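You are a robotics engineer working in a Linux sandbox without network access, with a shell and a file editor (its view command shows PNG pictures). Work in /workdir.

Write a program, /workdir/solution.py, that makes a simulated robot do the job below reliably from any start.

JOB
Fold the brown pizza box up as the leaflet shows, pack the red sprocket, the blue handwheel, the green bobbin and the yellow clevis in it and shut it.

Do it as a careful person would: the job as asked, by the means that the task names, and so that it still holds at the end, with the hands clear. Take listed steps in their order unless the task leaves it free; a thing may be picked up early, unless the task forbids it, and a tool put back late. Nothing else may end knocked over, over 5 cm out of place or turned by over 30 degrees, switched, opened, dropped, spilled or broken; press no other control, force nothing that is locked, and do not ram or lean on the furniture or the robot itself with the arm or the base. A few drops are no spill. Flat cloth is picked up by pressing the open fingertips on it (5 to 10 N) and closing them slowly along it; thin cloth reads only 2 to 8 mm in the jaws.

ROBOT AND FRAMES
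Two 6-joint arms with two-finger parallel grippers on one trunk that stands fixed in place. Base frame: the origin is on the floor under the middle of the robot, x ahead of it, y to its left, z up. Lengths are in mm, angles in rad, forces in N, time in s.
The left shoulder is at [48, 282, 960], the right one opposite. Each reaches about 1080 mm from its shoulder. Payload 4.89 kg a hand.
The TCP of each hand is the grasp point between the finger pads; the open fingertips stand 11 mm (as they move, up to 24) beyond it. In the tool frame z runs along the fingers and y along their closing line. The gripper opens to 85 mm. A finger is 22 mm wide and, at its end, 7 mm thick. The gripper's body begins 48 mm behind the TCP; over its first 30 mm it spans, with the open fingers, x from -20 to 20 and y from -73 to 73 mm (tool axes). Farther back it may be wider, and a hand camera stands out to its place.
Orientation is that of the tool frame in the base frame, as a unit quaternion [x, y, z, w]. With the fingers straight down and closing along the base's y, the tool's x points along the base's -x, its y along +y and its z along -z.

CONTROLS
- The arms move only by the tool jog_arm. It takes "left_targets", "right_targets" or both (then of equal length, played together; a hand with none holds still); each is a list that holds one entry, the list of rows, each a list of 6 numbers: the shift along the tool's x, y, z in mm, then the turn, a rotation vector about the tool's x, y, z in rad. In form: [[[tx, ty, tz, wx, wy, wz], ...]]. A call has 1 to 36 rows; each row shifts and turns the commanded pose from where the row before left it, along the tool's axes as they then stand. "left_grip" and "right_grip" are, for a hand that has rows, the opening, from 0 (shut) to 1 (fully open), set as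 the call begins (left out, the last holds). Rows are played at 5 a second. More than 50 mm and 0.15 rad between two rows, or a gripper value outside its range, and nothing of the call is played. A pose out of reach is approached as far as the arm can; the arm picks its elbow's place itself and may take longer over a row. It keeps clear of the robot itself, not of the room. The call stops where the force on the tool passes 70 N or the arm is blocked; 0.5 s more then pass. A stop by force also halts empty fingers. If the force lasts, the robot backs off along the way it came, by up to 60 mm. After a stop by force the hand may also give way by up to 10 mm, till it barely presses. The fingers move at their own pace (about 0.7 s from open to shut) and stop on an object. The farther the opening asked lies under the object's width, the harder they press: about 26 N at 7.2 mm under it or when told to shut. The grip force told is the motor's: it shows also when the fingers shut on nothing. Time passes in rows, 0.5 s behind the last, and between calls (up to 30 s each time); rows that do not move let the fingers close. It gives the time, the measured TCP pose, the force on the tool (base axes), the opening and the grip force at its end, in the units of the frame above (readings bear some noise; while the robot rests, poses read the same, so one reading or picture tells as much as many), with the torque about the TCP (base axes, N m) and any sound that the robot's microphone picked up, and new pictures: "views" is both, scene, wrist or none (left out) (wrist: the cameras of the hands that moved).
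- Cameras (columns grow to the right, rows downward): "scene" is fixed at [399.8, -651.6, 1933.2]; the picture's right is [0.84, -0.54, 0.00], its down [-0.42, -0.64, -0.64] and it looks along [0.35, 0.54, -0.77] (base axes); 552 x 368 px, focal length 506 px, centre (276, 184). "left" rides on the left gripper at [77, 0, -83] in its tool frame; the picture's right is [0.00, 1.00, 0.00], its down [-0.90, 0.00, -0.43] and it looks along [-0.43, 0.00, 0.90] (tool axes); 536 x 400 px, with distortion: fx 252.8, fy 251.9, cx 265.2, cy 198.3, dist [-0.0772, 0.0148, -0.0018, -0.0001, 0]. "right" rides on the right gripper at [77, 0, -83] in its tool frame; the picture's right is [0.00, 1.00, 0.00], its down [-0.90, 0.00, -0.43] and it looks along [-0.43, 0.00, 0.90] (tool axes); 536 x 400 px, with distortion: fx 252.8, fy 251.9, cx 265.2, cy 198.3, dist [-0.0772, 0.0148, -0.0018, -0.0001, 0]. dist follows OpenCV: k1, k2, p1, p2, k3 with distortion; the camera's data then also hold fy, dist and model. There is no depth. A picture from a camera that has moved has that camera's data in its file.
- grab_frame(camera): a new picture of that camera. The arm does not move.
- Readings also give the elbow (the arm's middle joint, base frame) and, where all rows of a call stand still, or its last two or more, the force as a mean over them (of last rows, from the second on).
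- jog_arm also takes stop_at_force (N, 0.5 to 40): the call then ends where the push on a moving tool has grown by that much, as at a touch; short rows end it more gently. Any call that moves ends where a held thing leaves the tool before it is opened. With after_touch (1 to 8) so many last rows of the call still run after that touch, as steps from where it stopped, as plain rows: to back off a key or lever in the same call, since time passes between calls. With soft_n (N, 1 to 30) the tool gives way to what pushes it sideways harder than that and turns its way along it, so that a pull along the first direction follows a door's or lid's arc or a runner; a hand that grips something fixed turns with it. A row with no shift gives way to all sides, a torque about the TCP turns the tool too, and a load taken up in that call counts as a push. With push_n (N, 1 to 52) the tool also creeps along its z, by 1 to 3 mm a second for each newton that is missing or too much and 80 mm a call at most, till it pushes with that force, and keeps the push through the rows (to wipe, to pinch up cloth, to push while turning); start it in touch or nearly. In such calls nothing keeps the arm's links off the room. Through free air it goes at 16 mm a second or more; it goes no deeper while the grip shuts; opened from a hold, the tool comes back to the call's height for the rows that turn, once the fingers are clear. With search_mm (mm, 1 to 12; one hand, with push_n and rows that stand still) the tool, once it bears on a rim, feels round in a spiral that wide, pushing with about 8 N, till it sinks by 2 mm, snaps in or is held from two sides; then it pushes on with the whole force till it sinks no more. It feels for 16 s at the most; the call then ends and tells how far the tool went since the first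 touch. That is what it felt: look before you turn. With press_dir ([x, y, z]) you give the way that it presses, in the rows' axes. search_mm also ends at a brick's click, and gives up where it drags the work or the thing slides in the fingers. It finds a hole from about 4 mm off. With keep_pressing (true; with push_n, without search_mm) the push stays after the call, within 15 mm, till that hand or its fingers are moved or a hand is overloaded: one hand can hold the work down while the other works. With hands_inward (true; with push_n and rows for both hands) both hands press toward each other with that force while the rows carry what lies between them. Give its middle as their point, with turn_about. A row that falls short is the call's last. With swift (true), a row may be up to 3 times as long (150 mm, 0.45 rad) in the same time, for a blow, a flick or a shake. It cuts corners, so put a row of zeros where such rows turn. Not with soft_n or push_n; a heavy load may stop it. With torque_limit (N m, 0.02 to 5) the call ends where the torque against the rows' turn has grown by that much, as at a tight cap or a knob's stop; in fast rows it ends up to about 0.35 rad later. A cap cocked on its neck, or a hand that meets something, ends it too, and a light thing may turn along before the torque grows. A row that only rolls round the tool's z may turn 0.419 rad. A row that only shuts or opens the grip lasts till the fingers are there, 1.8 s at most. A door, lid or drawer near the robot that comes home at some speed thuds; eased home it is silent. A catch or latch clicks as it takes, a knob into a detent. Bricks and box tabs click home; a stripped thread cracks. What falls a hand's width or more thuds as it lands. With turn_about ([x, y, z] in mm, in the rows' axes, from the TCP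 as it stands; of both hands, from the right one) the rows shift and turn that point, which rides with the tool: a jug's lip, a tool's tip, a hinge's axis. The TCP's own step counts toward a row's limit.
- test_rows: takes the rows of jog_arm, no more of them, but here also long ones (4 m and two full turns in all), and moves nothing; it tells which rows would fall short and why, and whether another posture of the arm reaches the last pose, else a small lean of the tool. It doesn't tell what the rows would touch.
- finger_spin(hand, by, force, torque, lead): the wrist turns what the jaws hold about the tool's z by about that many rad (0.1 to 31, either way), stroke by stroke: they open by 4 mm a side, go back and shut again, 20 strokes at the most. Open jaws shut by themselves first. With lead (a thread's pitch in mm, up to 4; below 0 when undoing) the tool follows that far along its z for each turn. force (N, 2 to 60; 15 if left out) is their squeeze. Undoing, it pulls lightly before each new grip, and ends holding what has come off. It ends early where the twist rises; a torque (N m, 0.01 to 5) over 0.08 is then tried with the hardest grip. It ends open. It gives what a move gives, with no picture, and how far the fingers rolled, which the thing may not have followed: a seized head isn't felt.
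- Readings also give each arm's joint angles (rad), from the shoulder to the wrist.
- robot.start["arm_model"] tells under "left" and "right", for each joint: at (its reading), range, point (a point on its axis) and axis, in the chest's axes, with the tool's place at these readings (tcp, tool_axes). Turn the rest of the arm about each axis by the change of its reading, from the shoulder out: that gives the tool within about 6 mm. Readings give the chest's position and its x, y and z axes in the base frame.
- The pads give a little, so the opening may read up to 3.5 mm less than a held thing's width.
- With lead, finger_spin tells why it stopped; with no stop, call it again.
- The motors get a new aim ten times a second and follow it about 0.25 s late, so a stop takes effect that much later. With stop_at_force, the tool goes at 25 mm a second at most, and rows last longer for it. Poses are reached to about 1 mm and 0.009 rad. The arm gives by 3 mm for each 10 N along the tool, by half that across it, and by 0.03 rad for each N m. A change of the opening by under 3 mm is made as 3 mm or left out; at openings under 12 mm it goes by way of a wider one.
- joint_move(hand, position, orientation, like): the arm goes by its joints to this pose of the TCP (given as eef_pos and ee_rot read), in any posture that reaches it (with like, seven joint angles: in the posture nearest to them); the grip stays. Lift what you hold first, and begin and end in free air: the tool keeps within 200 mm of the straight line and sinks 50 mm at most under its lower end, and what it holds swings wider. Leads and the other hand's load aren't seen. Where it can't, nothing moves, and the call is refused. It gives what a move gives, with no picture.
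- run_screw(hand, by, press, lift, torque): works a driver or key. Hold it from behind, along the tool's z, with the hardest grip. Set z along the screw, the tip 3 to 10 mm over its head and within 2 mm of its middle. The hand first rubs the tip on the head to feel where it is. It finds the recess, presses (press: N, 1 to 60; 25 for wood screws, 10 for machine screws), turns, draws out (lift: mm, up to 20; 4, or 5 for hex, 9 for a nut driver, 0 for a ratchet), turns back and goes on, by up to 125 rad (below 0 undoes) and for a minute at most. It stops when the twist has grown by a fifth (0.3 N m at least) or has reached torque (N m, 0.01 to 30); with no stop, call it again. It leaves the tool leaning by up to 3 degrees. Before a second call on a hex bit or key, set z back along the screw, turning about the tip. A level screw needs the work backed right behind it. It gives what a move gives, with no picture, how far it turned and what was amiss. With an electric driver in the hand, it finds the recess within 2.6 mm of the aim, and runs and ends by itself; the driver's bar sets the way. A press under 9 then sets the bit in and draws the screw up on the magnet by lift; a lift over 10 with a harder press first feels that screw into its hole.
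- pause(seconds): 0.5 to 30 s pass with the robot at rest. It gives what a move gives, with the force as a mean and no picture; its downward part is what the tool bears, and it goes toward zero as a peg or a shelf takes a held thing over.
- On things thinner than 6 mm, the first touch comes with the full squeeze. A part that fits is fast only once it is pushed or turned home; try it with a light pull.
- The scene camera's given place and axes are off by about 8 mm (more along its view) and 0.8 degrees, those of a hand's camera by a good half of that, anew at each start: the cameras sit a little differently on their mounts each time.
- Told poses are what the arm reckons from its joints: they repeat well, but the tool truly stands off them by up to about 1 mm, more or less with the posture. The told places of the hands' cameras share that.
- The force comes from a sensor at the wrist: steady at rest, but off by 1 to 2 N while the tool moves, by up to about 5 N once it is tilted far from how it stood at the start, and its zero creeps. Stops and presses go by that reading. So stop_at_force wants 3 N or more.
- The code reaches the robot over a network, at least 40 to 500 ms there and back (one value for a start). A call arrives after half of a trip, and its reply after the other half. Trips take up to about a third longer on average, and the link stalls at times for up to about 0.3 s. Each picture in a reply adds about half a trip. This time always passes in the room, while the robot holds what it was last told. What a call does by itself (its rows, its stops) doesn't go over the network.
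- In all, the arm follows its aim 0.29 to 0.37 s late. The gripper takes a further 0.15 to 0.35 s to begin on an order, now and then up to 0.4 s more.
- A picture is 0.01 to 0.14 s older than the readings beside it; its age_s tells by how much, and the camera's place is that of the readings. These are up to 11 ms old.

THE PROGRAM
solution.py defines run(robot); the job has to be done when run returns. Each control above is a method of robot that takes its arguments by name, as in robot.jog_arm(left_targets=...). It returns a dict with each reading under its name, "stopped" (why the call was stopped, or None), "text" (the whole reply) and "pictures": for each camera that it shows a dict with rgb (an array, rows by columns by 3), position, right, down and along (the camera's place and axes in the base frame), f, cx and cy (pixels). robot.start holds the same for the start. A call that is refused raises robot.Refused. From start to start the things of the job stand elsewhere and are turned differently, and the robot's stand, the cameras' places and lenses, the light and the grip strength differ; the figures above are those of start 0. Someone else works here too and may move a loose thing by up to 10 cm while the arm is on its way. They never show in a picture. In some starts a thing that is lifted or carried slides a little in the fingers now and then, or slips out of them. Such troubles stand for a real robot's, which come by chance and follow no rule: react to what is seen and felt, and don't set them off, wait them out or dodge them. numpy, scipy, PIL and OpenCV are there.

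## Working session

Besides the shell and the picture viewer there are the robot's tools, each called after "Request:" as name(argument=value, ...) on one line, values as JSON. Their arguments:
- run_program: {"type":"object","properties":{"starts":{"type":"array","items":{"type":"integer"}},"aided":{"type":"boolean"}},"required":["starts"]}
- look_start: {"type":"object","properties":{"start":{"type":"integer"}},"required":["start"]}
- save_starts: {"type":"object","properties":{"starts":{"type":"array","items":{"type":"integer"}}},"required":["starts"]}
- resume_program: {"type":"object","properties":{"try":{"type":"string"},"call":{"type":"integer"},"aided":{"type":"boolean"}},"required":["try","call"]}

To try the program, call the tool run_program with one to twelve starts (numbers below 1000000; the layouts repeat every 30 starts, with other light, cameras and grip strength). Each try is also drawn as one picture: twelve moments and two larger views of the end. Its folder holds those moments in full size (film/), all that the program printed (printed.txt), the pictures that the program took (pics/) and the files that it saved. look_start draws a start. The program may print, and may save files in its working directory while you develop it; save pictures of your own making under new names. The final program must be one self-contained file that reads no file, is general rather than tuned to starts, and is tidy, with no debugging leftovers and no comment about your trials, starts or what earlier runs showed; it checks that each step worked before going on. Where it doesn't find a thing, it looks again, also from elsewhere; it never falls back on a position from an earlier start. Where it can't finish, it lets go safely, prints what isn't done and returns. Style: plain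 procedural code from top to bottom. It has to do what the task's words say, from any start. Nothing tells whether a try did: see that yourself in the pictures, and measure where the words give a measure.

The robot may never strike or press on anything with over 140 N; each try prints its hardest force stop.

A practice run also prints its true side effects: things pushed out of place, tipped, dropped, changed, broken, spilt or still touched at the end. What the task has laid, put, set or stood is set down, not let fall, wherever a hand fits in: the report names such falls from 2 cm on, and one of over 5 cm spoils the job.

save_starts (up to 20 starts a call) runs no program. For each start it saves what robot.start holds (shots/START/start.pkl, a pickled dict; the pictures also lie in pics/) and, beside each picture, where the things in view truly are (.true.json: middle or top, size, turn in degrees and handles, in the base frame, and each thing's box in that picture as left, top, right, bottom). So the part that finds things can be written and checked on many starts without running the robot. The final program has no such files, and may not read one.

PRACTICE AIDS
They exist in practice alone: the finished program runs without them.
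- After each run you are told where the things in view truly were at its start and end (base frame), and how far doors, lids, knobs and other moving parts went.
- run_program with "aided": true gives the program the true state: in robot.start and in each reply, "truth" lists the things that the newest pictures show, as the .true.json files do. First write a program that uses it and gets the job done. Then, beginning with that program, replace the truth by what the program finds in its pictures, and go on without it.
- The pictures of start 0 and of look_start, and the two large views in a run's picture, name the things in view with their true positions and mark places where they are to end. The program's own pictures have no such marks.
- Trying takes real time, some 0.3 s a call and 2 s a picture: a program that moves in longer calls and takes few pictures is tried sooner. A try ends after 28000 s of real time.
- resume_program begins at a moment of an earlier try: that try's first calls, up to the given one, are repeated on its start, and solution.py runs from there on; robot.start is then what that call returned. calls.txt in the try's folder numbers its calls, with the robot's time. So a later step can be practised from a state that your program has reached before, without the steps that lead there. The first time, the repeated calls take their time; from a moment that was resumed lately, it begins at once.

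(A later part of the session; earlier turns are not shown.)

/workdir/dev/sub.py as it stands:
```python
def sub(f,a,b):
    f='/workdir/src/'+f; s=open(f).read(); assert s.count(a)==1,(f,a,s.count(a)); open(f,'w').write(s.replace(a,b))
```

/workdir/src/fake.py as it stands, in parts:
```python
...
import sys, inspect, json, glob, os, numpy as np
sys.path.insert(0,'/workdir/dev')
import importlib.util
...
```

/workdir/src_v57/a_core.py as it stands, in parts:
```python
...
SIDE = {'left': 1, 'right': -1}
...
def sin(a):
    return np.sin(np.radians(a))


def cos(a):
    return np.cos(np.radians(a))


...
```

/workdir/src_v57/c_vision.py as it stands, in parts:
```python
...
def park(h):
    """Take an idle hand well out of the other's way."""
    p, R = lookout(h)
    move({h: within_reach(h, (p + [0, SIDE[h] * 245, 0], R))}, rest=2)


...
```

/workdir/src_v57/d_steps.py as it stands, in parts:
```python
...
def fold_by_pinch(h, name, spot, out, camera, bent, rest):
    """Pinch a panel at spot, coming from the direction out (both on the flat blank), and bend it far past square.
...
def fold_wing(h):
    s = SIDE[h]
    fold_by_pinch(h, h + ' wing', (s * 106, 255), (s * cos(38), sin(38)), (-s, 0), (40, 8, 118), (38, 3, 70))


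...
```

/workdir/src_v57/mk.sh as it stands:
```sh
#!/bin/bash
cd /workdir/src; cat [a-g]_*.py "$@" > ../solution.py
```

```bash
cd /workdir/src; python3 - <<'E'
import sys; sys.path.insert(0,'/workdir/dev')
from sub import sub
sub('d_steps.py','(s * cos(38), sin(38))','(s * cos(45), sin(45))')
sub('c_vision.py','SIDE[h] * 245','SIDE[h] * 225')
E
./mk.sh; (python3 fake.py $(seq 0 2 29) > /tmp/f0.txt 2>&1 &  python3 fake.py $(seq 1 2 29) > /tmp/f1.txt 2>&1; wait) ; cat /tmp/f0.txt /tmp/f1.txt | cut -c1-220 | grep -v "^==" | sort | uniq -c; python3 fake.py -v 9 | grep -i "wing\|calibr\|park" | cut -c1-200
```

```text
      1     park gap 152  l j3 0.86 err 0 jump 0.05 room 236; r j3 0.79 err 0 jump 0.12 room 250; {'printer': (14, [160, 82, -301])}
      1     park gap 155  l j3 0.84 err 0 jump 0.05 room 236; r j3 0.80 err 0 jump 0.12 room 250; {'printer': (24, [161, 80, -303])}
      4    folding the left wing fold_wing gap 89  l j3 0.08 err 0 jump 0.24 room 161; r j3 0.75 err 0 jump 0.10 room 30; 
      4    folding the left wing fold_wing gap 89  l j3 0.10 err 0 jump 0.23 room 161; r j3 0.69 err 0 jump 0.10 room 30; 
     19    folding the left wing fold_wing gap 93  l j3 0.09 err 0 jump 0.24 room 122; r j3 0.72 err 0 jump 0.13 room 30; 
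      1    packing the blue handwheel pack gap 209  r j6 0.31 err 0 jump 0.07 room 53; {'printer': (21, [-2, 189, -228])}
      1    packing the blue handwheel pack gap 209  r j6 0.31 err 0 jump 0.07 room 53; {'printer': (8, [14, 189, -226])}
      1    packing the blue handwheel pick gap 322  r j6 0.46 err 0 jump 0.14 room 36; {'printer': (21, [-2, 189, -228])}
      1    packing the blue handwheel pick gap 322  r j6 0.55 err 0 jump 0.14 room 36; {'printer': (8, [14, 189, -226])}
      1    packing the green bobbin pack gap 276  r j6 0.31 err 0 jump 0.09 room 54; {'bench': (12, [84, 5, -94])}
      1    packing the green bobbin pack gap 276  r j6 0.31 err 0 jump 0.11 room 54; {'bench': (16, [84, 5, -94])}
      1    packing the green bobbin pack gap 276  r j6 0.31 err 0 jump 0.11 room 54; {'bench': (22, [84, 5, -94])}
      1    packing the green bobbin pick gap 322  r j6 0.46 err 0 jump 0.14 room 37; {'bench': (12, [84, 5, -94])}
      1    packing the green bobbin pick gap 322  r j6 0.46 err 0 jump 0.14 room 37; {'bench': (16, [84, 5, -94])}
      1    packing the green bobbin pick gap 322  r j6 0.46 err 0 jump 0.14 room 37; {'bench': (22, [84, 5, -94])}
      1    packing the red sprocket pick gap 322  r j2 0.94 err 0 jump 0.10 room 33; {'bench': (14, [94, 156, -189])}
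      1    packing the red sprocket pick gap 322  r j7 0.94 err 0 jump 0.08 room 33; {'bench': (15, [94, 156, -189])}
      1    packing the yellow clevis pack gap 270  r j6 0.17 err 0 jump 0.08 room 55; {'printer': (22, [-54, 182, -242])}
      1    packing the yellow clevis pick gap 322  r j3 0.66 err 0 jump 0.12 room 35; {'bench': (24, [65, 175, -208])}
      1    packing the yellow clevis pick gap 322  r j6 0.17 err 0 jump 0.15 room 38; {'printer': (22, [-54, 182, -242])}
      1    sliding the box park gap 135  r j3 0.79 err 0 jump 0.13 room 250; {'printer': (14, [160, 82, -301])}
      1    sliding the box park gap 135  r j3 0.80 err 0 jump 0.12 room 250; {'printer': (24, [161, 80, -303])}
      1    sliding the box withdraw gap 96  l j3 0.94 err 0 jump 0.16 room 77; r j3 0.67 err 0 jump 0.13 room 250; {'printer': (14, [160, 82, -301])}
      1    sliding the box withdraw gap 97  l j3 0.94 err 0 jump 0.17 room 77; r j3 0.67 err 0 jump 0.12 room 250; {'printer': (24, [161, 80, -303])}
    park gap 152  l j3 0.86 err 0 jump 0.05 room 236; r j3 0.79 err 0 jump 0.12 room 250; {'printer': (14, [160, 82, -301])}
    calibrate gap 178  l j3 0.94 err 0 jump 0.12 room 236; r j3 0.62 err 0 jump 0.14 room 250; 
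   sliding the box park gap 135  r j3 0.79 err 0 jump 0.13 room 250; {'printer': (14, [160, 82, -301])}
   turning the blank swing gap 93  l j3 0.94 err 0 jump 0.12 room 35; r j3 0.50 err 0 jump 0.07 room 20; 
   folding the left wing fold_wing gap 93  l j3 0.09 err 0 jump 0.24 room 122; r j3 0.72 err 0 jump 0.13 room 30; 
   folding the left wing withdraw gap 96  l j3 0.75 err 0 jump 0.13 room 232; r j3 0.52 err 0 jump 0.10 room 70; 
   folding the right wing fold_wing gap 80  l j7 0.91 err 0 jump 0.09 room 30; r j3 0.48 err 0 jump 0.18 room 122; 
   folding the right wing withdraw gap 96  l j7 0.91 err 0 jump 0.09 room 70; r j7 0.97 err 0 jump 0.14 room 232; 
   packing the red sprocket park gap 135  l j7 0.97 err 0 jump 0.06 room 282; 
   packing the blue handwheel park gap 135  l j7 0.97 err 0 jump 0.06 room 282; 
   packing the green bobbin park gap 135  l j7 0.97 err 0 jump 0.06 room 282; 
   packing the yellow clevis park gap 135  l j7 0.97 err 0 jump 0.06 room 282; 
   pressing the lid home park gap 134  r j7 0.97 err 0 jump 0.09 room 282; 
```

```bash
cd /workdir/src; python3 - <<'E'
import sys; sys.path.insert(0,'/workdir/dev')
from sub import sub
sub('d_steps.py','''    s = SIDE[h]
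    fold_by_pinch(h, h + ' wing', (s * 106, 255), (s * cos(45), sin(45)), (-s, 0), (40, 8, 118), (38, 3, 70))''','''    s, slant = SIDE[h], {'left': 38, 'right': 45}[h]
    fold_by_pinch(h, h + ' wing', (s * 106, 255), (s * cos(slant), sin(slant)), (-s, 0), (40, 8, 118), (38, 3, 70))''')
E
./mk.sh; (python3 fake.py 24 4 > /tmp/f0.txt 2>&1 &  python3 fake.py 1 17 > /tmp/f1.txt 2>&1; wait) ; cat /tmp/f0.txt /tmp/f1.txt | cut -c1-200; awk 'length>130' [a-g]_*.py; diff -r ../src_v57 . -x __pycache__ -x fake.py | grep '^[<>]' | cut -c1-150; ./mk.sh z_log.py
```

```text
== start 24 edge 584 box [745 170] rows 3215
   packing the red sprocket pick gap 322  r j2 0.94 err 0 jump 0.10 room 33; {'bench': (14, [94, 156, -189])}
== start 4 edge 680 box [792. 170.] rows 3147
== start 1 edge 629 box [741. 170.] rows 3080
== start 17 edge 639 box [751. 170.] rows 3095
<     move({h: within_reach(h, (p + [0, SIDE[h] * 245, 0], R))}, rest=2)
>     move({h: within_reach(h, (p + [0, SIDE[h] * 225, 0], R))}, rest=2)
<     s = SIDE[h]
<     fold_by_pinch(h, h + ' wing', (s * 106, 255), (s * cos(38), sin(38)), (-s, 0), (40, 8, 118), (38, 3, 70))
>     s, slant = SIDE[h], {'left': 38, 'right': 45}[h]
>     fold_by_pinch(h, h + ' wing', (s * 106, 255), (s * cos(slant), sin(slant)), (-s, 0), (40, 8, 118), (38, 3, 70))
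<     aside = [min(S['rightmost'] - 75 - y, S['table'] + 180 - z) + r for (_, y, z), r in ((camera, 20), (forearm, 45))]
<     return max(0, camera[0] - S['edge'] - 415) + max(0, *aside)
>     aside = [min(S['rightmost'] - 75 - y, S['table'] + 180 - z) + r for (_, y, z), r in ((camera, 20), (forearm, 62))]
>     return np.maximum(0, [camera[0] - S['edge'] - 415, *aside]).sum()
<     """The heading, lean, width and opening of the best grasp; it leans as much as the way to the box will need."""
>     """The heading, lean, width and opening of the best grasp; it leans about as much as the way to the box will need."""
<     for off in range(-120, -14, 5):
>     for off, less in [(off, less) for off in range(-120, -14, 5) for less in (0, 12)]:
<         lean = least_lean(p, heading, width, least_lean(q, bearing('right', q) - 22, width) or 0)
>         needed = least_lean(q, bearing('right', q) - 22, width) or 0
>         lean = least_lean(p, heading, width, max(0, needed - less))
<             awkward = .05 * abs(off + 30) + 15 * (width > short) + jutting(pose)
>             awkward = .05 * abs(off + 30) + 15 * (width > short) + 3 * jutting(pose)
<                 cost = lean + 1.5 * askew + awkward + risk - 8 * min(6, room(pose, width + margin, name))
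>                 cost = abs(lean - needed) + 1.5 * askew + awkward + risk - 8 * min(6, room(pose, width + margin, name))
<     """After trouble: set down what is still carried, open a hand that pinches the card and draw the hands back."""
>     """After trouble: set down what a hand still holds, open a hand that pinches the card and draw the hands back."""
>     S['carrying'] = None
>     wait(1)
<     carrier, S['carrying'] = S['carrying'], None
<     if carrier:
<         set_grip(carrier, 0)
<         if opening(carrier) > 12:
<             set_down(carrier, 110)
>         elif opening(h) >= 12 and S['reply'][h + '_finger_force'] > 5:
>             set_down(h, 110)
```

Request:
run_program(starts=[1434,1441,1487,1502,1533,1579,1600,1648,1673,1685,1714,1762])

```text
start 1434: the program ran to its end; ended at 1068 s after 419 calls; force stops 0; side effects: none; picture: runs/059_start1434/film.png
truly, at the start (base frame, mm): brown pizza box middle [736.0, 334.0, 741.0], turned -174.0 degrees; red sprocket middle [872.0, -241.0, 750.0], turned 135.0 degrees; brown pizza box inside top [736.0, 332.0, 743.0], turned -174.0 degrees; blue handwheel middle [775.0, -147.0, 751.0], turned 122.0 degrees; green bobbin middle [668.0, -189.0, 752.0], turned -151.0 degrees; yellow clevis middle [841.0, -120.0, 750.0], turned -86.0 degrees; brown pizza box right side middle [621.0, 322.0, 741.0], turned to 0.0 degrees (shut 90.0, open 0.0); brown pizza box right back ear middle [634.0, 202.0, 741.0], turned to 0.0 degrees (shut 90.0, open 0.0); brown pizza box right front ear middle [608.0, 443.0, 741.0], turned to -0.0 degrees (shut 90.0, open 0.0); brown pizza box back wall middle [749.0, 214.0, 741.0], turned to -0.0 degrees (shut 90.0, open 0.0); far box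 printer door middle [685.0, -675.0, 1158.0], turned to 0.0 degrees (shut 0.0, open 110.0); brown pizza box front wall middle [723.0, 455.0, 741.0], turned to -0.0 degrees (shut 90.0, open 0.0); brown pizza box wall top middle [720.0, 482.0, 741.0], turned to -0.0 degrees (shut 90.0, open 0.0); brown pizza box inner wall middle [717.0, 510.0, 741.0], turned to 0.0 degrees (shut 90.0, open 0.0); brown pizza box right lid wing middle [656.0, 84.0, 741.0], turned to 0.0 degrees (shut 90.0, open 0.0); brown pizza box left side middle [852.0, 346.0, 741.0], turned to 0.0 degrees (shut 90.0, open 0.0)
truly, at the end (base frame, mm): brown pizza box lid middle [744.0, 171.0, 790.0], turned to 90.5 degrees (shut 90.0, open 0.0); brown pizza box right lid wing middle [743.0, 259.0, 771.0], turned to 87.7 degrees (shut 90.0, open 0.0); brown pizza box left lid wing middle [751.0, 84.0, 771.0], turned to 87.7 degrees (shut 90.0, open 0.0); brown pizza box right side middle [745.0, 263.0, 766.0], turned to 89.3 degrees (shut 90.0, open 0.0); brown pizza box left side middle [753.0, 80.0, 766.0], turned to 89.3 degrees (shut 90.0, open 0.0); brown pizza box back wall middle [652.0, 167.0, 766.0], turned to 89.6 degrees (shut 90.0, open 0.0); brown pizza box wall top middle [842.0, 176.0, 790.0], turned to 91.4 degrees (shut 90.0, open 0.0); brown pizza box lid flap middle [835.0, 175.0, 770.0], turned to 89.6 degrees (shut 90.0, open 0.0); brown pizza box inner wall middle [839.0, 176.0, 766.0], turned to 87.8 degrees (shut 90.0, open 0.0); brown pizza box front wall middle [846.0, 176.0, 766.0], turned to 89.4 degrees (shut 90.0, open 0.0)
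truly, parts that move: brown pizza box right side turns from 90 (shut) to 0 (open) degrees: 0 at the start, 0 to 139.1 on the way, 89.3 at the end; brown pizza box right back ear turns from 90 (shut) to 0 (open) degrees: 0 at the start, -9.4 to 140.8 on the way, 89.6 at the end; brown pizza box right front ear turns from 90 (shut) to 0 (open) degrees: -0 at the start, -9.5 to 141.7 on the way, 89.6 at the end; brown pizza box back wall turns from 90 (shut) to 0 (open) degrees: -0 at the start, -3.5 to 90.5 on the way, 89.6 at the end; far box printer door turns from 0 (shut) to 110 (open) degrees: 0 at the start, 0 to 0 on the way, 0 at the end; brown pizza box front wall turns from 90 (shut) to 0 (open) degrees: -0 at the start, -0 to 91 on the way, 89.4 at the end; brown pizza box wall top turns from 90 (shut) to 0 (open) degrees: -0 at the start, -0 to 94.7 on the way, 91.4 at the end; brown pizza box inner wall turns from 90 (shut) to 0 (open) degrees: 0 at the start, -1.4 to 122.6 on the way, 87.8 at the end
The box is folded, packed and shut.

start 1441: the program ran to its end; ended at 1064 s after 426 calls; force stops 0; side effects: none; picture: runs/059_start1441/film.png
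truly, at the start (base frame, mm): brown pizza box middle [764.0, 226.0, 741.0], turned 179.0 degrees; red sprocket middle [987.0, -257.0, 750.0], turned -62.0 degrees; brown pizza box inside top [764.0, 224.0, 743.0], turned 179.0 degrees; blue handwheel middle [756.0, -287.0, 751.0], turned -120.0 degrees; green bobbin middle [860.0, -199.0, 752.0], turned 57.0 degrees; yellow clevis middle [948.0, -154.0, 750.0], turned 108.0 degrees; brown pizza box right side middle [648.0, 227.0, 741.0], turned to -0.0 degrees (shut 90.0, open 0.0); brown pizza box right front ear middle [649.0, 349.0, 741.0], turned to -0.0 degrees (shut 90.0, open 0.0); brown pizza box front wall middle [765.0, 347.0, 741.0], turned to -0.0 degrees (shut 90.0, open 0.0); brown pizza box right back ear middle [647.0, 106.0, 741.0], turned to 0.0 degrees (shut 90.0, open 0.0); brown pizza box wall top middle [766.0, 375.0, 741.0], turned to -0.0 degrees (shut 90.0, open 0.0); brown pizza box back wall middle [763.0, 104.0, 741.0], turned to -0.0 degrees (shut 90.0, open 0.0); brown pizza box inner wall middle [766.0, 402.0, 741.0], turned to 0.0 degrees (shut 90.0, open 0.0); brown pizza box left side middle [880.0, 224.0, 741.0], turned to 0.0 degrees (shut 90.0, open 0.0); brown pizza box lid flap middle [761.0, -123.0, 741.0], turned to 0.0 degrees (shut 90.0, open 0.0); brown pizza box left front ear middle [881.0, 347.0, 741.0], turned to -0.0 degrees (shut 90.0, open 0.0)
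truly, at the end (base frame, mm): brown pizza box lid middle [764.0, 180.0, 791.0], turned to 89.7 degrees (shut 90.0, open 0.0); brown pizza box right lid wing middle [767.0, 268.0, 771.0], turned to 87.7 degrees (shut 90.0, open 0.0); brown pizza box left lid wing middle [767.0, 92.0, 771.0], turned to 87.7 degrees (shut 90.0, open 0.0); brown pizza box right side middle [769.0, 272.0, 766.0], turned to 89.2 degrees (shut 90.0, open 0.0); brown pizza box left side middle [768.0, 88.0, 766.0], turned to 89.2 degrees (shut 90.0, open 0.0); brown pizza box back wall middle [672.0, 180.0, 766.0], turned to 90.2 degrees (shut 90.0, open 0.0); brown pizza box wall top middle [862.0, 180.0, 791.0], turned to 89.0 degrees (shut 90.0, open 0.0); brown pizza box lid flap middle [855.0, 180.0, 770.0], turned to 90.4 degrees (shut 90.0, open 0.0); brown pizza box inner wall middle [858.0, 180.0, 767.0], turned to 90.1 degrees (shut 90.0, open 0.0); brown pizza box front wall middle [865.0, 180.0, 766.0], turned to 89.4 degrees (shut 90.0, open 0.0)
truly, parts that move: brown pizza box right side turns from 90 (shut) to 0 (open) degrees: -0 at the start, -0 to 140.1 on the way, 89.2 at the end; brown pizza box right front ear turns from 90 (shut) to 0 (open) degrees: -0 at the start, -11.6 to 143.6 on the way, 89.6 at the end; brown pizza box front wall turns from 90 (shut) to 0 (open) degrees: -0 at the start, -0 to 91.7 on the way, 89.4 at the end; brown pizza box right back ear turns from 90 (shut) to 0 (open) degrees: 0 at the start, -11.6 to 140.3 on the way, 89.7 at the end; brown pizza box wall top turns from 90 (shut) to 0 (open) degrees: -0 at the start, -0 to 94.6 on the way, 89 at the end; brown pizza box back wall turns from 90 (shut) to 0 (open) degrees: -0 at the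 start, -3.5 to 90.5 on the way, 90.2 at the end; brown pizza box inner wall turns from 90 (shut) to 0 (open) degrees: 0 at the start, -1.9 to 124.8 on the way, 90.1 at the end; brown pizza box left side turns from 90 (shut) to 0 (open) degrees: 0 at the start, 0 to 138.8 on the way, 89.2 at the end
Trouble while packing the red sprocket: stopped in row 5 (right hand): the held thing left the tool; the commanded pose is now the measured one
The box is folded, packed and shut.

start 1487: the program ran to its end; ended at 1009 s after 380 calls; force stops 0; side effects: none; picture: runs/059_start1487/film.png
truly, at the start (base frame, mm): brown pizza box middle [806.0, 233.0, 741.0], turned 165.0 degrees; red sprocket middle [1003.0, -400.0, 750.0], turned 153.0 degrees; brown pizza box inside top [806.0, 231.0, 743.0], turned 165.0 degrees; blue handwheel middle [1025.0, -158.0, 751.0], turned -5.0 degrees; green bobbin middle [820.0, -320.0, 752.0], turned 124.0 degrees; yellow clevis middle [827.0, -404.0, 750.0], turned -127.0 degrees; brown pizza box right back ear middle [662.0, 147.0, 741.0], turned to 0.0 degrees (shut 90.0, open 0.0); brown pizza box right side middle [694.0, 264.0, 741.0], turned to 0.0 degrees (shut 90.0, open 0.0); brown pizza box back wall middle [774.0, 116.0, 741.0], turned to -0.0 degrees (shut 90.0, open 0.0); brown pizza box right lid wing middle [640.0, 29.0, 741.0], turned to 0.0 degrees (shut 90.0, open 0.0); brown pizza box lid middle [744.0, 4.0, 741.0], turned to 0.0 degrees (shut 90.0, open 0.0); brown pizza box left back ear middle [886.0, 86.0, 741.0], turned to 0.0 degrees (shut 90.0, open 0.0); brown pizza box right front ear middle [726.0, 382.0, 741.0], turned to -0.0 degrees (shut 90.0, open 0.0); brown pizza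 box lid flap middle [714.0, -103.0, 741.0], turned to 0.0 degrees (shut 90.0, open 0.0); brown pizza box left side middle [918.0, 203.0, 741.0], turned to 0.0 degrees (shut 90.0, open 0.0); brown pizza box front wall middle [838.0, 350.0, 741.0], turned to -0.0 degrees (shut 90.0, open 0.0)
truly, at the end (base frame, mm): brown pizza box lid middle [758.0, 170.0, 790.0], turned to 90.7 degrees (shut 90.0, open 0.0); brown pizza box right lid wing middle [762.0, 257.0, 771.0], turned to 87.8 degrees (shut 90.0, open 0.0); brown pizza box left lid wing middle [760.0, 82.0, 771.0], turned to 87.8 degrees (shut 90.0, open 0.0); brown pizza box right side middle [764.0, 261.0, 766.0], turned to 89.4 degrees (shut 90.0, open 0.0); brown pizza box left side middle [762.0, 78.0, 766.0], turned to 89.4 degrees (shut 90.0, open 0.0); brown pizza box back wall middle [666.0, 171.0, 766.0], turned to 89.3 degrees (shut 90.0, open 0.0); brown pizza box wall top middle [857.0, 169.0, 790.0], turned to 91.7 degrees (shut 90.0, open 0.0); brown pizza box lid flap middle [849.0, 169.0, 770.0], turned to 89.3 degrees (shut 90.0, open 0.0); brown pizza box inner wall middle [853.0, 169.0, 766.0], turned to 87.5 degrees (shut 90.0, open 0.0); brown pizza box front wall middle [860.0, 169.0, 766.0], turned to 89.4 degrees (shut 90.0, open 0.0)
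truly, parts that move: brown pizza box right back ear turns from 90 (shut) to 0 (open) degrees: 0 at the start, -12.3 to 141.7 on the way, 89.5 at the end; brown pizza box right side turns from 90 (shut) to 0 (open) degrees: 0 at the start, 0 to 140.5 on the way, 89.4 at the end; brown pizza box back wall turns from 90 (shut) to 0 (open) degrees: -0 at the start, -3.5 to 90.5 on the way, 89.3 at the end; brown pizza box right lid wing turns from 90 (shut) to 0 (open) degrees: 0 at the start, 0 to 117.9 on the way, 87.8 at the end; brown pizza box lid turns from 90 (shut) to 0 (open) degrees: 0 at the start, -9.2 to 90.7 on the way, 90.7 at the end; brown pizza box left back ear turns from 90 (shut) to 0 (open) degrees: 0 at the start, -9.5 to 142 on the way, 89.5 at the end; brown pizza box right front ear turns from 90 (shut) to 0 (open) degrees: -0 at the start, -12.4 to 142.1 on the way, 89.6 at the end; brown pizza box lid flap turns from 90 (shut) to 0 (open) degrees: 0 at the start, -0.1 to 117.2 on the way, 89.3 at the end
The box is folded, packed and shut.

start 1502: the program ran to its end; ended at 1024 s after 395 calls; force stops 0; side effects: none; picture: runs/059_start1502/film.png
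truly, at the start (base frame, mm): brown pizza box middle [750.0, 283.0, 741.0], turned 169.0 degrees; red sprocket middle [897.0, -191.0, 750.0], turned 63.0 degrees; brown pizza box inside top [750.0, 281.0, 743.0], turned 169.0 degrees; blue handwheel middle [793.0, -195.0, 751.0], turned -152.0 degrees; green bobbin middle [828.0, -88.0, 752.0], turned -52.0 degrees; yellow clevis middle [917.0, -58.0, 750.0], turned 120.0 degrees; brown pizza box right side middle [636.0, 305.0, 741.0], turned to 0.0 degrees (shut 90.0, open 0.0); brown pizza box right front ear middle [660.0, 425.0, 741.0], turned to -0.0 degrees (shut 90.0, open 0.0); brown pizza box right back ear middle [613.0, 187.0, 741.0], turned to 0.0 degrees (shut 90.0, open 0.0); brown pizza box front wall middle [774.0, 402.0, 741.0], turned to -0.0 degrees (shut 90.0, open 0.0); brown pizza box wall top middle [779.0, 429.0, 741.0], turned to -0.0 degrees (shut 90.0, open 0.0); brown pizza box lid flap middle [682.0, -59.0, 741.0], turned to 0.0 degrees (shut 90.0, open 0.0); brown pizza box inner wall middle [785.0, 456.0, 741.0], turned to 0.0 degrees (shut 90.0, open 0.0); brown pizza box back wall middle [727.0, 164.0, 741.0], turned to -0.0 degrees (shut 90.0, open 0.0); brown pizza box right lid wing middle [599.0, 67.0, 741.0], turned to 0.0 degrees (shut 90.0, open 0.0); brown pizza box left side middle [864.0, 260.0, 741.0], turned to 0.0 degrees (shut 90.0, open 0.0)
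truly, at the end (base frame, mm): brown pizza box lid middle [745.0, 170.0, 790.0], turned to 90.4 degrees (shut 90.0, open 0.0); brown pizza box right lid wing middle [751.0, 258.0, 771.0], turned to 87.7 degrees (shut 90.0, open 0.0); brown pizza box left lid wing middle [746.0, 82.0, 771.0], turned to 87.7 degrees (shut 90.0, open 0.0); brown pizza box right side middle [753.0, 262.0, 766.0], turned to 89.3 degrees (shut 90.0, open 0.0); brown pizza box left side middle [748.0, 78.0, 766.0], turned to 89.3 degrees (shut 90.0, open 0.0); brown pizza box back wall middle [654.0, 173.0, 766.0], turned to 89.6 degrees (shut 90.0, open 0.0); brown pizza box wall top middle [844.0, 167.0, 790.0], turned to 91.5 degrees (shut 90.0, open 0.0); brown pizza box lid flap middle [837.0, 168.0, 770.0], turned to 89.6 degrees (shut 90.0, open 0.0); brown pizza box inner wall middle [840.0, 167.0, 766.0], turned to 87.6 degrees (shut 90.0, open 0.0); brown pizza box front wall middle [848.0, 167.0, 766.0], turned to 89.4 degrees (shut 90.0, open 0.0)
truly, parts that move: brown pizza box right side turns from 90 (shut) to 0 (open) degrees: 0 at the start, 0 to 139.6 on the way, 89.3 at the end; brown pizza box right front ear turns from 90 (shut) to 0 (open) degrees: -0 at the start, -10.6 to 143.7 on the way, 89.6 at the end; brown pizza box right back ear turns from 90 (shut) to 0 (open) degrees: 0 at the start, -10.5 to 143.1 on the way, 89.6 at the end; brown pizza box front wall turns from 90 (shut) to 0 (open) degrees: -0 at the start, -0 to 91 on the way, 89.4 at the end; brown pizza box wall top turns from 90 (shut) to 0 (open) degrees: -0 at the start, -0 to 94.3 on the way, 91.5 at the end; brown pizza box lid flap turns from 90 (shut) to 0 (open) degrees: 0 at the start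, 0 to 117.8 on the way, 89.6 at the end; brown pizza box inner wall turns from 90 (shut) to 0 (open) degrees: 0 at the start, -0.9 to 125.3 on the way, 87.6 at the end; brown pizza box back wall turns from 90 (shut) to 0 (open) degrees: -0 at the start, -3.5 to 90.5 on the way, 89.6 at the end
The box is folded, packed and shut.

start 1533: the program ran to its end; ended at 1208 s after 427 calls; force stops 0; side effects: none; picture: runs/059_start1533/film.png
truly, at the start (base frame, mm): brown pizza box middle [734.0, 290.0, 741.0], turned -9.0 degrees; red sprocket middle [804.0, -68.0, 750.0], turned 121.0 degrees; brown pizza box inside top [734.0, 292.0, 743.0], turned -9.0 degrees; blue handwheel middle [759.0, -161.0, 751.0], turned -11.0 degrees; green bobbin middle [659.0, -136.0, 752.0], turned -94.0 degrees; yellow clevis middle [870.0, -176.0, 750.0], turned -49.0 degrees; brown pizza box left side middle [619.0, 308.0, 741.0], turned to 0.0 degrees (shut 90.0, open 0.0); brown pizza box left front ear middle [600.0, 187.0, 741.0], turned to -0.0 degrees (shut 90.0, open 0.0); brown pizza box front wall middle [715.0, 170.0, 741.0], turned to -0.0 degrees (shut 90.0, open 0.0); brown pizza box wall top middle [711.0, 143.0, 741.0], turned to -0.0 degrees (shut 90.0, open 0.0); brown pizza box left back ear middle [638.0, 427.0, 741.0], turned to 0.0 degrees (shut 90.0, open 0.0); brown pizza box inner wall middle [707.0, 116.0, 741.0], turned to 0.0 degrees (shut 90.0, open 0.0); brown pizza box back wall middle [753.0, 410.0, 741.0], turned to -0.0 degrees (shut 90.0, open 0.0); brown pizza box right side middle [849.0, 272.0, 741.0], turned to 0.0 degrees (shut 90.0, open 0.0); brown pizza box right front ear middle [830.0, 151.0, 741.0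], turned to -0.0 degrees (shut 90.0, open 0.0); brown pizza box right back ear middle [867.0, 391.0, 741.0], turned to 0.0 degrees (shut 90.0, open 0.0)
truly, at the end (base frame, mm): brown pizza box lid middle [744.0, 171.0, 790.0], turned to 90.6 degrees (shut 90.0, open 0.0); brown pizza box left lid wing middle [746.0, 84.0, 771.0], turned to 87.8 degrees (shut 90.0, open 0.0); brown pizza box right lid wing middle [747.0, 259.0, 771.0], turned to 87.8 degrees (shut 90.0, open 0.0); brown pizza box left side middle [749.0, 80.0, 766.0], turned to 89.4 degrees (shut 90.0, open 0.0); brown pizza box right side middle [749.0, 263.0, 766.0], turned to 89.4 degrees (shut 90.0, open 0.0); brown pizza box back wall middle [652.0, 172.0, 766.0], turned to 89.4 degrees (shut 90.0, open 0.0); brown pizza box wall top middle [843.0, 171.0, 790.0], turned to 91.9 degrees (shut 90.0, open 0.0); brown pizza box lid flap middle [835.0, 171.0, 770.0], turned to 89.4 degrees (shut 90.0, open 0.0); brown pizza box inner wall middle [839.0, 171.0, 766.0], turned to 87.3 degrees (shut 90.0, open 0.0); brown pizza box front wall middle [846.0, 171.0, 766.0], turned to 89.4 degrees (shut 90.0, open 0.0)
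truly, parts that move: brown pizza box left side turns from 90 (shut) to 0 (open) degrees: 0 at the start, 0 to 138 on the way, 89.4 at the end; brown pizza box left front ear turns from 90 (shut) to 0 (open) degrees: -0 at the start, -7.3 to 143.7 on the way, 89.6 at the end; brown pizza box front wall turns from 90 (shut) to 0 (open) degrees: -0 at the start, -0 to 91.6 on the way, 89.4 at the end; brown pizza box wall top turns from 90 (shut) to 0 (open) degrees: -0 at the start, -0 to 94.8 on the way, 91.9 at the end; brown pizza box left back ear turns from 90 (shut) to 0 (open) degrees: 0 at the start, -7.2 to 141.7 on the way, 89.6 at the end; brown pizza box inner wall turns from 90 (shut) to 0 (open) degrees: 0 at the start, -0.7 to 125.2 on the way, 87.3 at the end; brown pizza box back wall turns from 90 (shut) to 0 (open) degrees: -0 at the start, -3.5 to 90.5 on the way, 89.4 at the end; brown pizza box right side turns from 90 (shut) to 0 (open) degrees: 0 at the start, 0 to 140.4 on the way, 89.4 at the end
Trouble while packing the blue handwheel: stopped in row 5 (right hand): the held thing left the tool; the commanded pose is now the measured one
The box is folded, packed and shut.

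start 1579: the program ran to its end; ended at 1086 s after 421 calls; force stops 0; side effects: none; picture: runs/059_start1579/film.png
truly, at the start (base frame, mm): brown pizza box middle [828.0, 152.0, 741.0], turned -7.0 degrees; red sprocket middle [965.0, -243.0, 750.0], turned 47.0 degrees; brown pizza box inside top [829.0, 154.0, 743.0], turned -7.0 degrees; blue handwheel middle [746.0, -127.0, 751.0], turned 129.0 degrees; green bobbin middle [712.0, -200.0, 752.0], turned -99.0 degrees; yellow clevis middle [973.0, -141.0, 750.0], turned -110.0 degrees; brown pizza box left side middle [713.0, 166.0, 741.0], turned to 0.0 degrees (shut 90.0, open 0.0); brown pizza box left back ear middle [728.0, 286.0, 741.0], turned to 0.0 degrees (shut 90.0, open 0.0); brown pizza box left front ear middle [698.0, 45.0, 741.0], turned to -0.0 degrees (shut 90.0, open 0.0); brown pizza box left lid wing middle [752.0, 404.0, 741.0], turned to 0.0 degrees (shut 90.0, open 0.0); brown pizza box back wall middle [843.0, 273.0, 741.0], turned to -0.0 degrees (shut 90.0, open 0.0); brown pizza box front wall middle [814.0, 32.0, 741.0], turned to -0.0 degrees (shut 90.0, open 0.0); brown pizza box lid middle [857.0, 388.0, 741.0], turned to 0.0 degrees (shut 90.0, open 0.0); brown pizza box wall top middle [810.0, 4.0, 741.0], turned to -0.0 degrees (shut 90.0, open 0.0); brown pizza box inner wall middle [807.0, -23.0, 741.0], turned to 0.0 degrees (shut 90.0, open 0.0); brown pizza box right side middle [944.0, 138.0, 741.0], turned to 0.0 degrees (shut 90.0, open 0.0)
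truly, at the end (base frame, mm): brown pizza box lid middle [748.0, 173.0, 790.0], turned to 89.6 degrees (shut 90.0, open 0.0); brown pizza box right lid wing middle [751.0, 260.0, 771.0], turned to 87.8 degrees (shut 90.0, open 0.0); brown pizza box left lid wing middle [752.0, 85.0, 771.0], turned to 87.8 degrees (shut 90.0, open 0.0); brown pizza box right side middle [753.0, 264.0, 766.0], turned to 89.4 degrees (shut 90.0, open 0.0); brown pizza box left side middle [753.0, 81.0, 766.0], turned to 89.4 degrees (shut 90.0, open 0.0); brown pizza box back wall middle [657.0, 172.0, 766.0], turned to 90.4 degrees (shut 90.0, open 0.0); brown pizza box wall top middle [847.0, 173.0, 790.0], turned to 92.1 degrees (shut 90.0, open 0.0); brown pizza box lid flap middle [840.0, 173.0, 770.0], turned to 90.6 degrees (shut 90.0, open 0.0); brown pizza box inner wall middle [843.0, 173.0, 766.0], turned to 87.0 degrees (shut 90.0, open 0.0); brown pizza box front wall middle [850.0, 173.0, 766.0], turned to 89.4 degrees (shut 90.0, open 0.0)
truly, parts that move: brown pizza box left side turns from 90 (shut) to 0 (open) degrees: 0 at the start, 0 to 139.1 on the way, 89.4 at the end; brown pizza box left back ear turns from 90 (shut) to 0 (open) degrees: 0 at the start, -9.5 to 143 on the way, 90 at the end; brown pizza box left front ear turns from 90 (shut) to 0 (open) degrees: -0 at the start, -9.5 to 143.3 on the way, 89.6 at the end; brown pizza box left lid wing turns from 90 (shut) to 0 (open) degrees: 0 at the start, -1.6 to 117.8 on the way, 87.8 at the end; brown pizza box back wall turns from 90 (shut) to 0 (open) degrees: -0 at the start, -3.5 to 90.5 on the way, 90.4 at the end; brown pizza box front wall turns from 90 (shut) to 0 (open) degrees: -0 at the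 start, -0 to 90.6 on the way, 89.4 at the end; brown pizza box lid turns from 90 (shut) to 0 (open) degrees: 0 at the start, -10.8 to 89.6 on the way, 89.6 at the end; brown pizza box wall top turns from 90 (shut) to 0 (open) degrees: -0 at the start, -0 to 94.6 on the way, 92.1 at the end
The box is folded, packed and shut.

start 1600: the program ran to its end; ended at 1136 s after 391 calls; force stops 0; side effects: none; picture: runs/059_start1600/film.png
truly, at the start (base frame, mm): brown pizza box middle [816.0, 100.0, 741.0], turned 180.0 degrees; red sprocket middle [877.0, -410.0, 750.0], turned -4.0 degrees; brown pizza box inside top [816.0, 98.0, 743.0], turned 180.0 degrees; blue handwheel middle [683.0, -230.0, 751.0], turned 59.0 degrees; green bobbin middle [699.0, -351.0, 752.0], turned 3.0 degrees; yellow clevis middle [973.0, -253.0, 750.0], turned 87.0 degrees; brown pizza box right side middle [700.0, 100.0, 741.0], turned to 0.0 degrees (shut 90.0, open 0.0); brown pizza box right front ear middle [700.0, 222.0, 741.0], turned to -0.0 degrees (shut 90.0, open 0.0); brown pizza box right back ear middle [700.0, -21.0, 741.0], turned to 0.0 degrees (shut 90.0, open 0.0); brown pizza box front wall middle [816.0, 221.0, 741.0], turned to -0.0 degrees (shut 90.0, open 0.0); brown pizza box right lid wing middle [710.0, -141.0, 741.0], turned to 0.0 degrees (shut 90.0, open 0.0); brown pizza box back wall middle [816.0, -22.0, 741.0], turned to -0.0 degrees (shut 90.0, open 0.0); brown pizza box wall top middle [816.0, 249.0, 741.0], turned to -0.0 degrees (shut 90.0, open 0.0); brown pizza box inner wall middle [816.0, 276.0, 741.0], turned to 0.0 degrees (shut 90.0, open 0.0); brown pizza box lid flap middle [816.0, -249.0, 741.0], turned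 to 0.0 degrees (shut 90.0, open 0.0); brown pizza box lid middle [816.0, -138.0, 741.0], turned to 0.0 degrees (shut 90.0, open 0.0)
truly, at the end (base frame, mm): brown pizza box lid middle [762.0, 176.0, 790.0], turned to 90.5 degrees (shut 90.0, open 0.0); brown pizza box left lid wing middle [765.0, 88.0, 771.0], turned to 87.7 degrees (shut 90.0, open 0.0); brown pizza box right lid wing middle [765.0, 264.0, 771.0], turned to 87.7 degrees (shut 90.0, open 0.0); brown pizza box left side middle [767.0, 84.0, 766.0], turned to 89.3 degrees (shut 90.0, open 0.0); brown pizza box right side middle [767.0, 268.0, 766.0], turned to 89.3 degrees (shut 90.0, open 0.0); brown pizza box back wall middle [670.0, 176.0, 766.0], turned to 89.5 degrees (shut 90.0, open 0.0); brown pizza box wall top middle [861.0, 176.0, 790.0], turned to 91.0 degrees (shut 90.0, open 0.0); brown pizza box lid flap middle [853.0, 176.0, 770.0], turned to 89.5 degrees (shut 90.0, open 0.0); brown pizza box inner wall middle [857.0, 176.0, 766.0], turned to 88.2 degrees (shut 90.0, open 0.0); brown pizza box front wall middle [864.0, 176.0, 766.0], turned to 89.4 degrees (shut 90.0, open 0.0); box leaflet middle [1078.0, 441.0, 873.0], turned -83.0 degrees
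truly, parts that move: brown pizza box right side turns from 90 (shut) to 0 (open) degrees: 0 at the start, 0 to 138.8 on the way, 89.3 at the end; brown pizza box right front ear turns from 90 (shut) to 0 (open) degrees: -0 at the start, -8.9 to 143.7 on the way, 89.6 at the end; brown pizza box right back ear turns from 90 (shut) to 0 (open) degrees: 0 at the start, -8.9 to 141.1 on the way, 89.6 at the end; brown pizza box front wall turns from 90 (shut) to 0 (open) degrees: -0 at the start, -0 to 90.9 on the way, 89.4 at the end; brown pizza box right lid wing turns from 90 (shut) to 0 (open) degrees: 0 at the start, 0 to 117.6 on the way, 87.7 at the end; brown pizza box back wall turns from 90 (shut) to 0 (open) degrees: -0 at the start, -3.5 to 90.5 on the way, 89.5 at the end; brown pizza box wall top turns from 90 (shut) to 0 (open) degrees: -0 at the start, -0 to 92.7 on the way, 91 at the end; brown pizza box inner wall turns from 90 (shut) to 0 (open) degrees: 0 at the start, -0.3 to 124.3 on the way, 88.2 at the end
The box is folded, packed and shut.

start 1648: the program ran to its end; ended at 1049 s after 400 calls; force stops 0; side effects: none; picture: runs/059_start1648/film.png
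truly, at the start (base frame, mm): brown pizza box middle [811.0, 158.0, 741.0], turned -19.0 degrees; red sprocket middle [711.0, -174.0, 750.0], turned -124.0 degrees; brown pizza box inside top [812.0, 160.0, 743.0], turned -19.0 degrees; blue handwheel middle [831.0, -137.0, 751.0], turned 163.0 degrees; green bobbin middle [941.0, -140.0, 752.0], turned -115.0 degrees; yellow clevis middle [637.0, -92.0, 750.0], turned 107.0 degrees; brown pizza box left side middle [701.0, 196.0, 741.0], turned to 0.0 degrees (shut 90.0, open 0.0); brown pizza box left back ear middle [741.0, 310.0, 741.0], turned to 0.0 degrees (shut 90.0, open 0.0); brown pizza box left front ear middle [662.0, 80.0, 741.0], turned to -0.0 degrees (shut 90.0, open 0.0); brown pizza box back wall middle [851.0, 273.0, 741.0], turned to -0.0 degrees (shut 90.0, open 0.0); brown pizza box front wall middle [772.0, 44.0, 741.0], turned to -0.0 degrees (shut 90.0, open 0.0); brown pizza box left lid wing middle [789.0, 420.0, 741.0], turned to 0.0 degrees (shut 90.0, open 0.0); brown pizza box wall top middle [763.0, 17.0, 741.0], turned to -0.0 degrees (shut 90.0, open 0.0); brown pizza box inner wall middle [754.0, -9.0, 741.0], turned to 0.0 degrees (shut 90.0, open 0.0); brown pizza box lid middle [888.0, 383.0, 741.0], turned to 0.0 degrees (shut 90.0, open 0.0); brown pizza box right side middle [921.0, 121.0, 741.0], turned to 0.0 degrees (shut 90.0, open 0.0)
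truly, at the end (base frame, mm): brown pizza box lid middle [745.0, 171.0, 790.0], turned to 90.2 degrees (shut 90.0, open 0.0); brown pizza box left lid wing middle [745.0, 83.0, 771.0], turned to 87.8 degrees (shut 90.0, open 0.0); brown pizza box right lid wing middle [752.0, 259.0, 771.0], turned to 87.8 degrees (shut 90.0, open 0.0); brown pizza box left side middle [747.0, 79.0, 766.0], turned to 89.4 degrees (shut 90.0, open 0.0); brown pizza box right side middle [753.0, 263.0, 766.0], turned to 89.4 degrees (shut 90.0, open 0.0); brown pizza box back wall middle [653.0, 175.0, 766.0], turned to 89.8 degrees (shut 90.0, open 0.0); brown pizza box wall top middle [843.0, 168.0, 790.0], turned to 92.3 degrees (shut 90.0, open 0.0); brown pizza box lid flap middle [836.0, 168.0, 770.0], turned to 89.9 degrees (shut 90.0, open 0.0); brown pizza box inner wall middle [840.0, 168.0, 766.0], turned to 86.9 degrees (shut 90.0, open 0.0); brown pizza box front wall middle [847.0, 167.0, 766.0], turned to 89.4 degrees (shut 90.0, open 0.0)
truly, parts that move: brown pizza box left side turns from 90 (shut) to 0 (open) degrees: 0 at the start, 0 to 139.3 on the way, 89.4 at the end; brown pizza box left back ear turns from 90 (shut) to 0 (open) degrees: 0 at the start, -10 to 142.4 on the way, 89.6 at the end; brown pizza box left front ear turns from 90 (shut) to 0 (open) degrees: -0 at the start, -10 to 142.4 on the way, 89.6 at the end; brown pizza box back wall turns from 90 (shut) to 0 (open) degrees: -0 at the start, -3.4 to 90.5 on the way, 89.8 at the end; brown pizza box front wall turns from 90 (shut) to 0 (open) degrees: -0 at the start, -0 to 90.6 on the way, 89.4 at the end; brown pizza box left lid wing turns from 90 (shut) to 0 (open) degrees: 0 at the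 start, 0 to 118.2 on the way, 87.8 at the end; brown pizza box wall top turns from 90 (shut) to 0 (open) degrees: -0 at the start, -0 to 94 on the way, 92.3 at the end; brown pizza box inner wall turns from 90 (shut) to 0 (open) degrees: 0 at the start, -0.7 to 121.4 on the way, 86.9 at the end
The box is folded, packed and shut.

start 1673: the program ran to its end; ended at 1008 s after 368 calls; force stops 0; side effects: none; picture: runs/059_start1673/film.png
truly, at the start (base frame, mm): brown pizza box middle [829.0, 167.0, 741.0], turned -1.0 degrees; red sprocket middle [845.0, -310.0, 750.0], turned -99.0 degrees; brown pizza box inside top [829.0, 169.0, 743.0], turned -1.0 degrees; blue handwheel middle [809.0, -193.0, 751.0], turned 2.0 degrees; green bobbin middle [914.0, -186.0, 752.0], turned 176.0 degrees; yellow clevis middle [1059.0, -183.0, 750.0], turned 32.0 degrees; brown pizza box left side middle [713.0, 169.0, 741.0], turned to 0.0 degrees (shut 90.0, open 0.0); brown pizza box left front ear middle [712.0, 47.0, 741.0], turned to -0.0 degrees (shut 90.0, open 0.0); brown pizza box left back ear middle [715.0, 290.0, 741.0], turned to 0.0 degrees (shut 90.0, open 0.0); brown pizza box front wall middle [828.0, 46.0, 741.0], turned to -0.0 degrees (shut 90.0, open 0.0); brown pizza box back wall middle [831.0, 289.0, 741.0], turned to -0.0 degrees (shut 90.0, open 0.0); brown pizza box wall top middle [827.0, 18.0, 741.0], turned to -0.0 degrees (shut 90.0, open 0.0); brown pizza box inner wall middle [827.0, -9.0, 741.0], turned to 0.0 degrees (shut 90.0, open 0.0); brown pizza box left lid wing middle [726.0, 409.0, 741.0], turned to 0.0 degrees (shut 90.0, open 0.0); brown pizza box lid middle [833.0, 405.0, 741.0], turned to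 0.0 degrees (shut 90.0, open 0.0); brown pizza box right side middle [945.0, 166.0, 741.0], turned to 0.0 degrees (shut 90.0, open 0.0)
truly, at the end (base frame, mm): brown pizza box lid middle [808.0, 171.0, 790.0], turned to 90.7 degrees (shut 90.0, open 0.0); brown pizza box left lid wing middle [811.0, 83.0, 771.0], turned to 87.7 degrees (shut 90.0, open 0.0); brown pizza box right lid wing middle [812.0, 259.0, 771.0], turned to 87.7 degrees (shut 90.0, open 0.0); brown pizza box left side middle [813.0, 79.0, 766.0], turned to 89.2 degrees (shut 90.0, open 0.0); brown pizza box right side middle [814.0, 263.0, 766.0], turned to 89.2 degrees (shut 90.0, open 0.0); brown pizza box back wall middle [717.0, 171.0, 766.0], turned to 89.5 degrees (shut 90.0, open 0.0); brown pizza box wall top middle [907.0, 171.0, 790.0], turned to 90.7 degrees (shut 90.0, open 0.0); brown pizza box lid flap middle [900.0, 171.0, 770.0], turned to 89.3 degrees (shut 90.0, open 0.0); brown pizza box inner wall middle [903.0, 171.0, 766.0], turned to 88.4 degrees (shut 90.0, open 0.0); brown pizza box front wall middle [910.0, 171.0, 766.0], turned to 89.4 degrees (shut 90.0, open 0.0)
truly, parts that move: brown pizza box left side turns from 90 (shut) to 0 (open) degrees: 0 at the start, 0 to 139.2 on the way, 89.2 at the end; brown pizza box left front ear turns from 90 (shut) to 0 (open) degrees: -0 at the start, -9.7 to 147.6 on the way, 89.6 at the end; brown pizza box left back ear turns from 90 (shut) to 0 (open) degrees: 0 at the start, -9.7 to 140.5 on the way, 89.6 at the end; brown pizza box front wall turns from 90 (shut) to 0 (open) degrees: -0 at the start, -0 to 90.8 on the way, 89.4 at the end; brown pizza box back wall turns from 90 (shut) to 0 (open) degrees: -0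 at the start, -3.5 to 90.5 on the way, 89.5 at the end; brown pizza box wall top turns from 90 (shut) to 0 (open) degrees: -0 at the start, -0 to 93.9 on the way, 90.7 at the end; brown pizza box inner wall turns from 90 (shut) to 0 (open) degrees: 0 at the start, -1.2 to 121.6 on the way, 88.4 at the end; brown pizza box left lid wing turns from 90 (shut) to 0 (open) degrees: 0 at the start, -1.5 to 117.1 on the way, 87.7 at the end
The box is folded, packed and shut.

start 1685: the program ran to its end; ended at 1191 s after 386 calls; force stops 0; side effects: none; picture: runs/059_start1685/film.png
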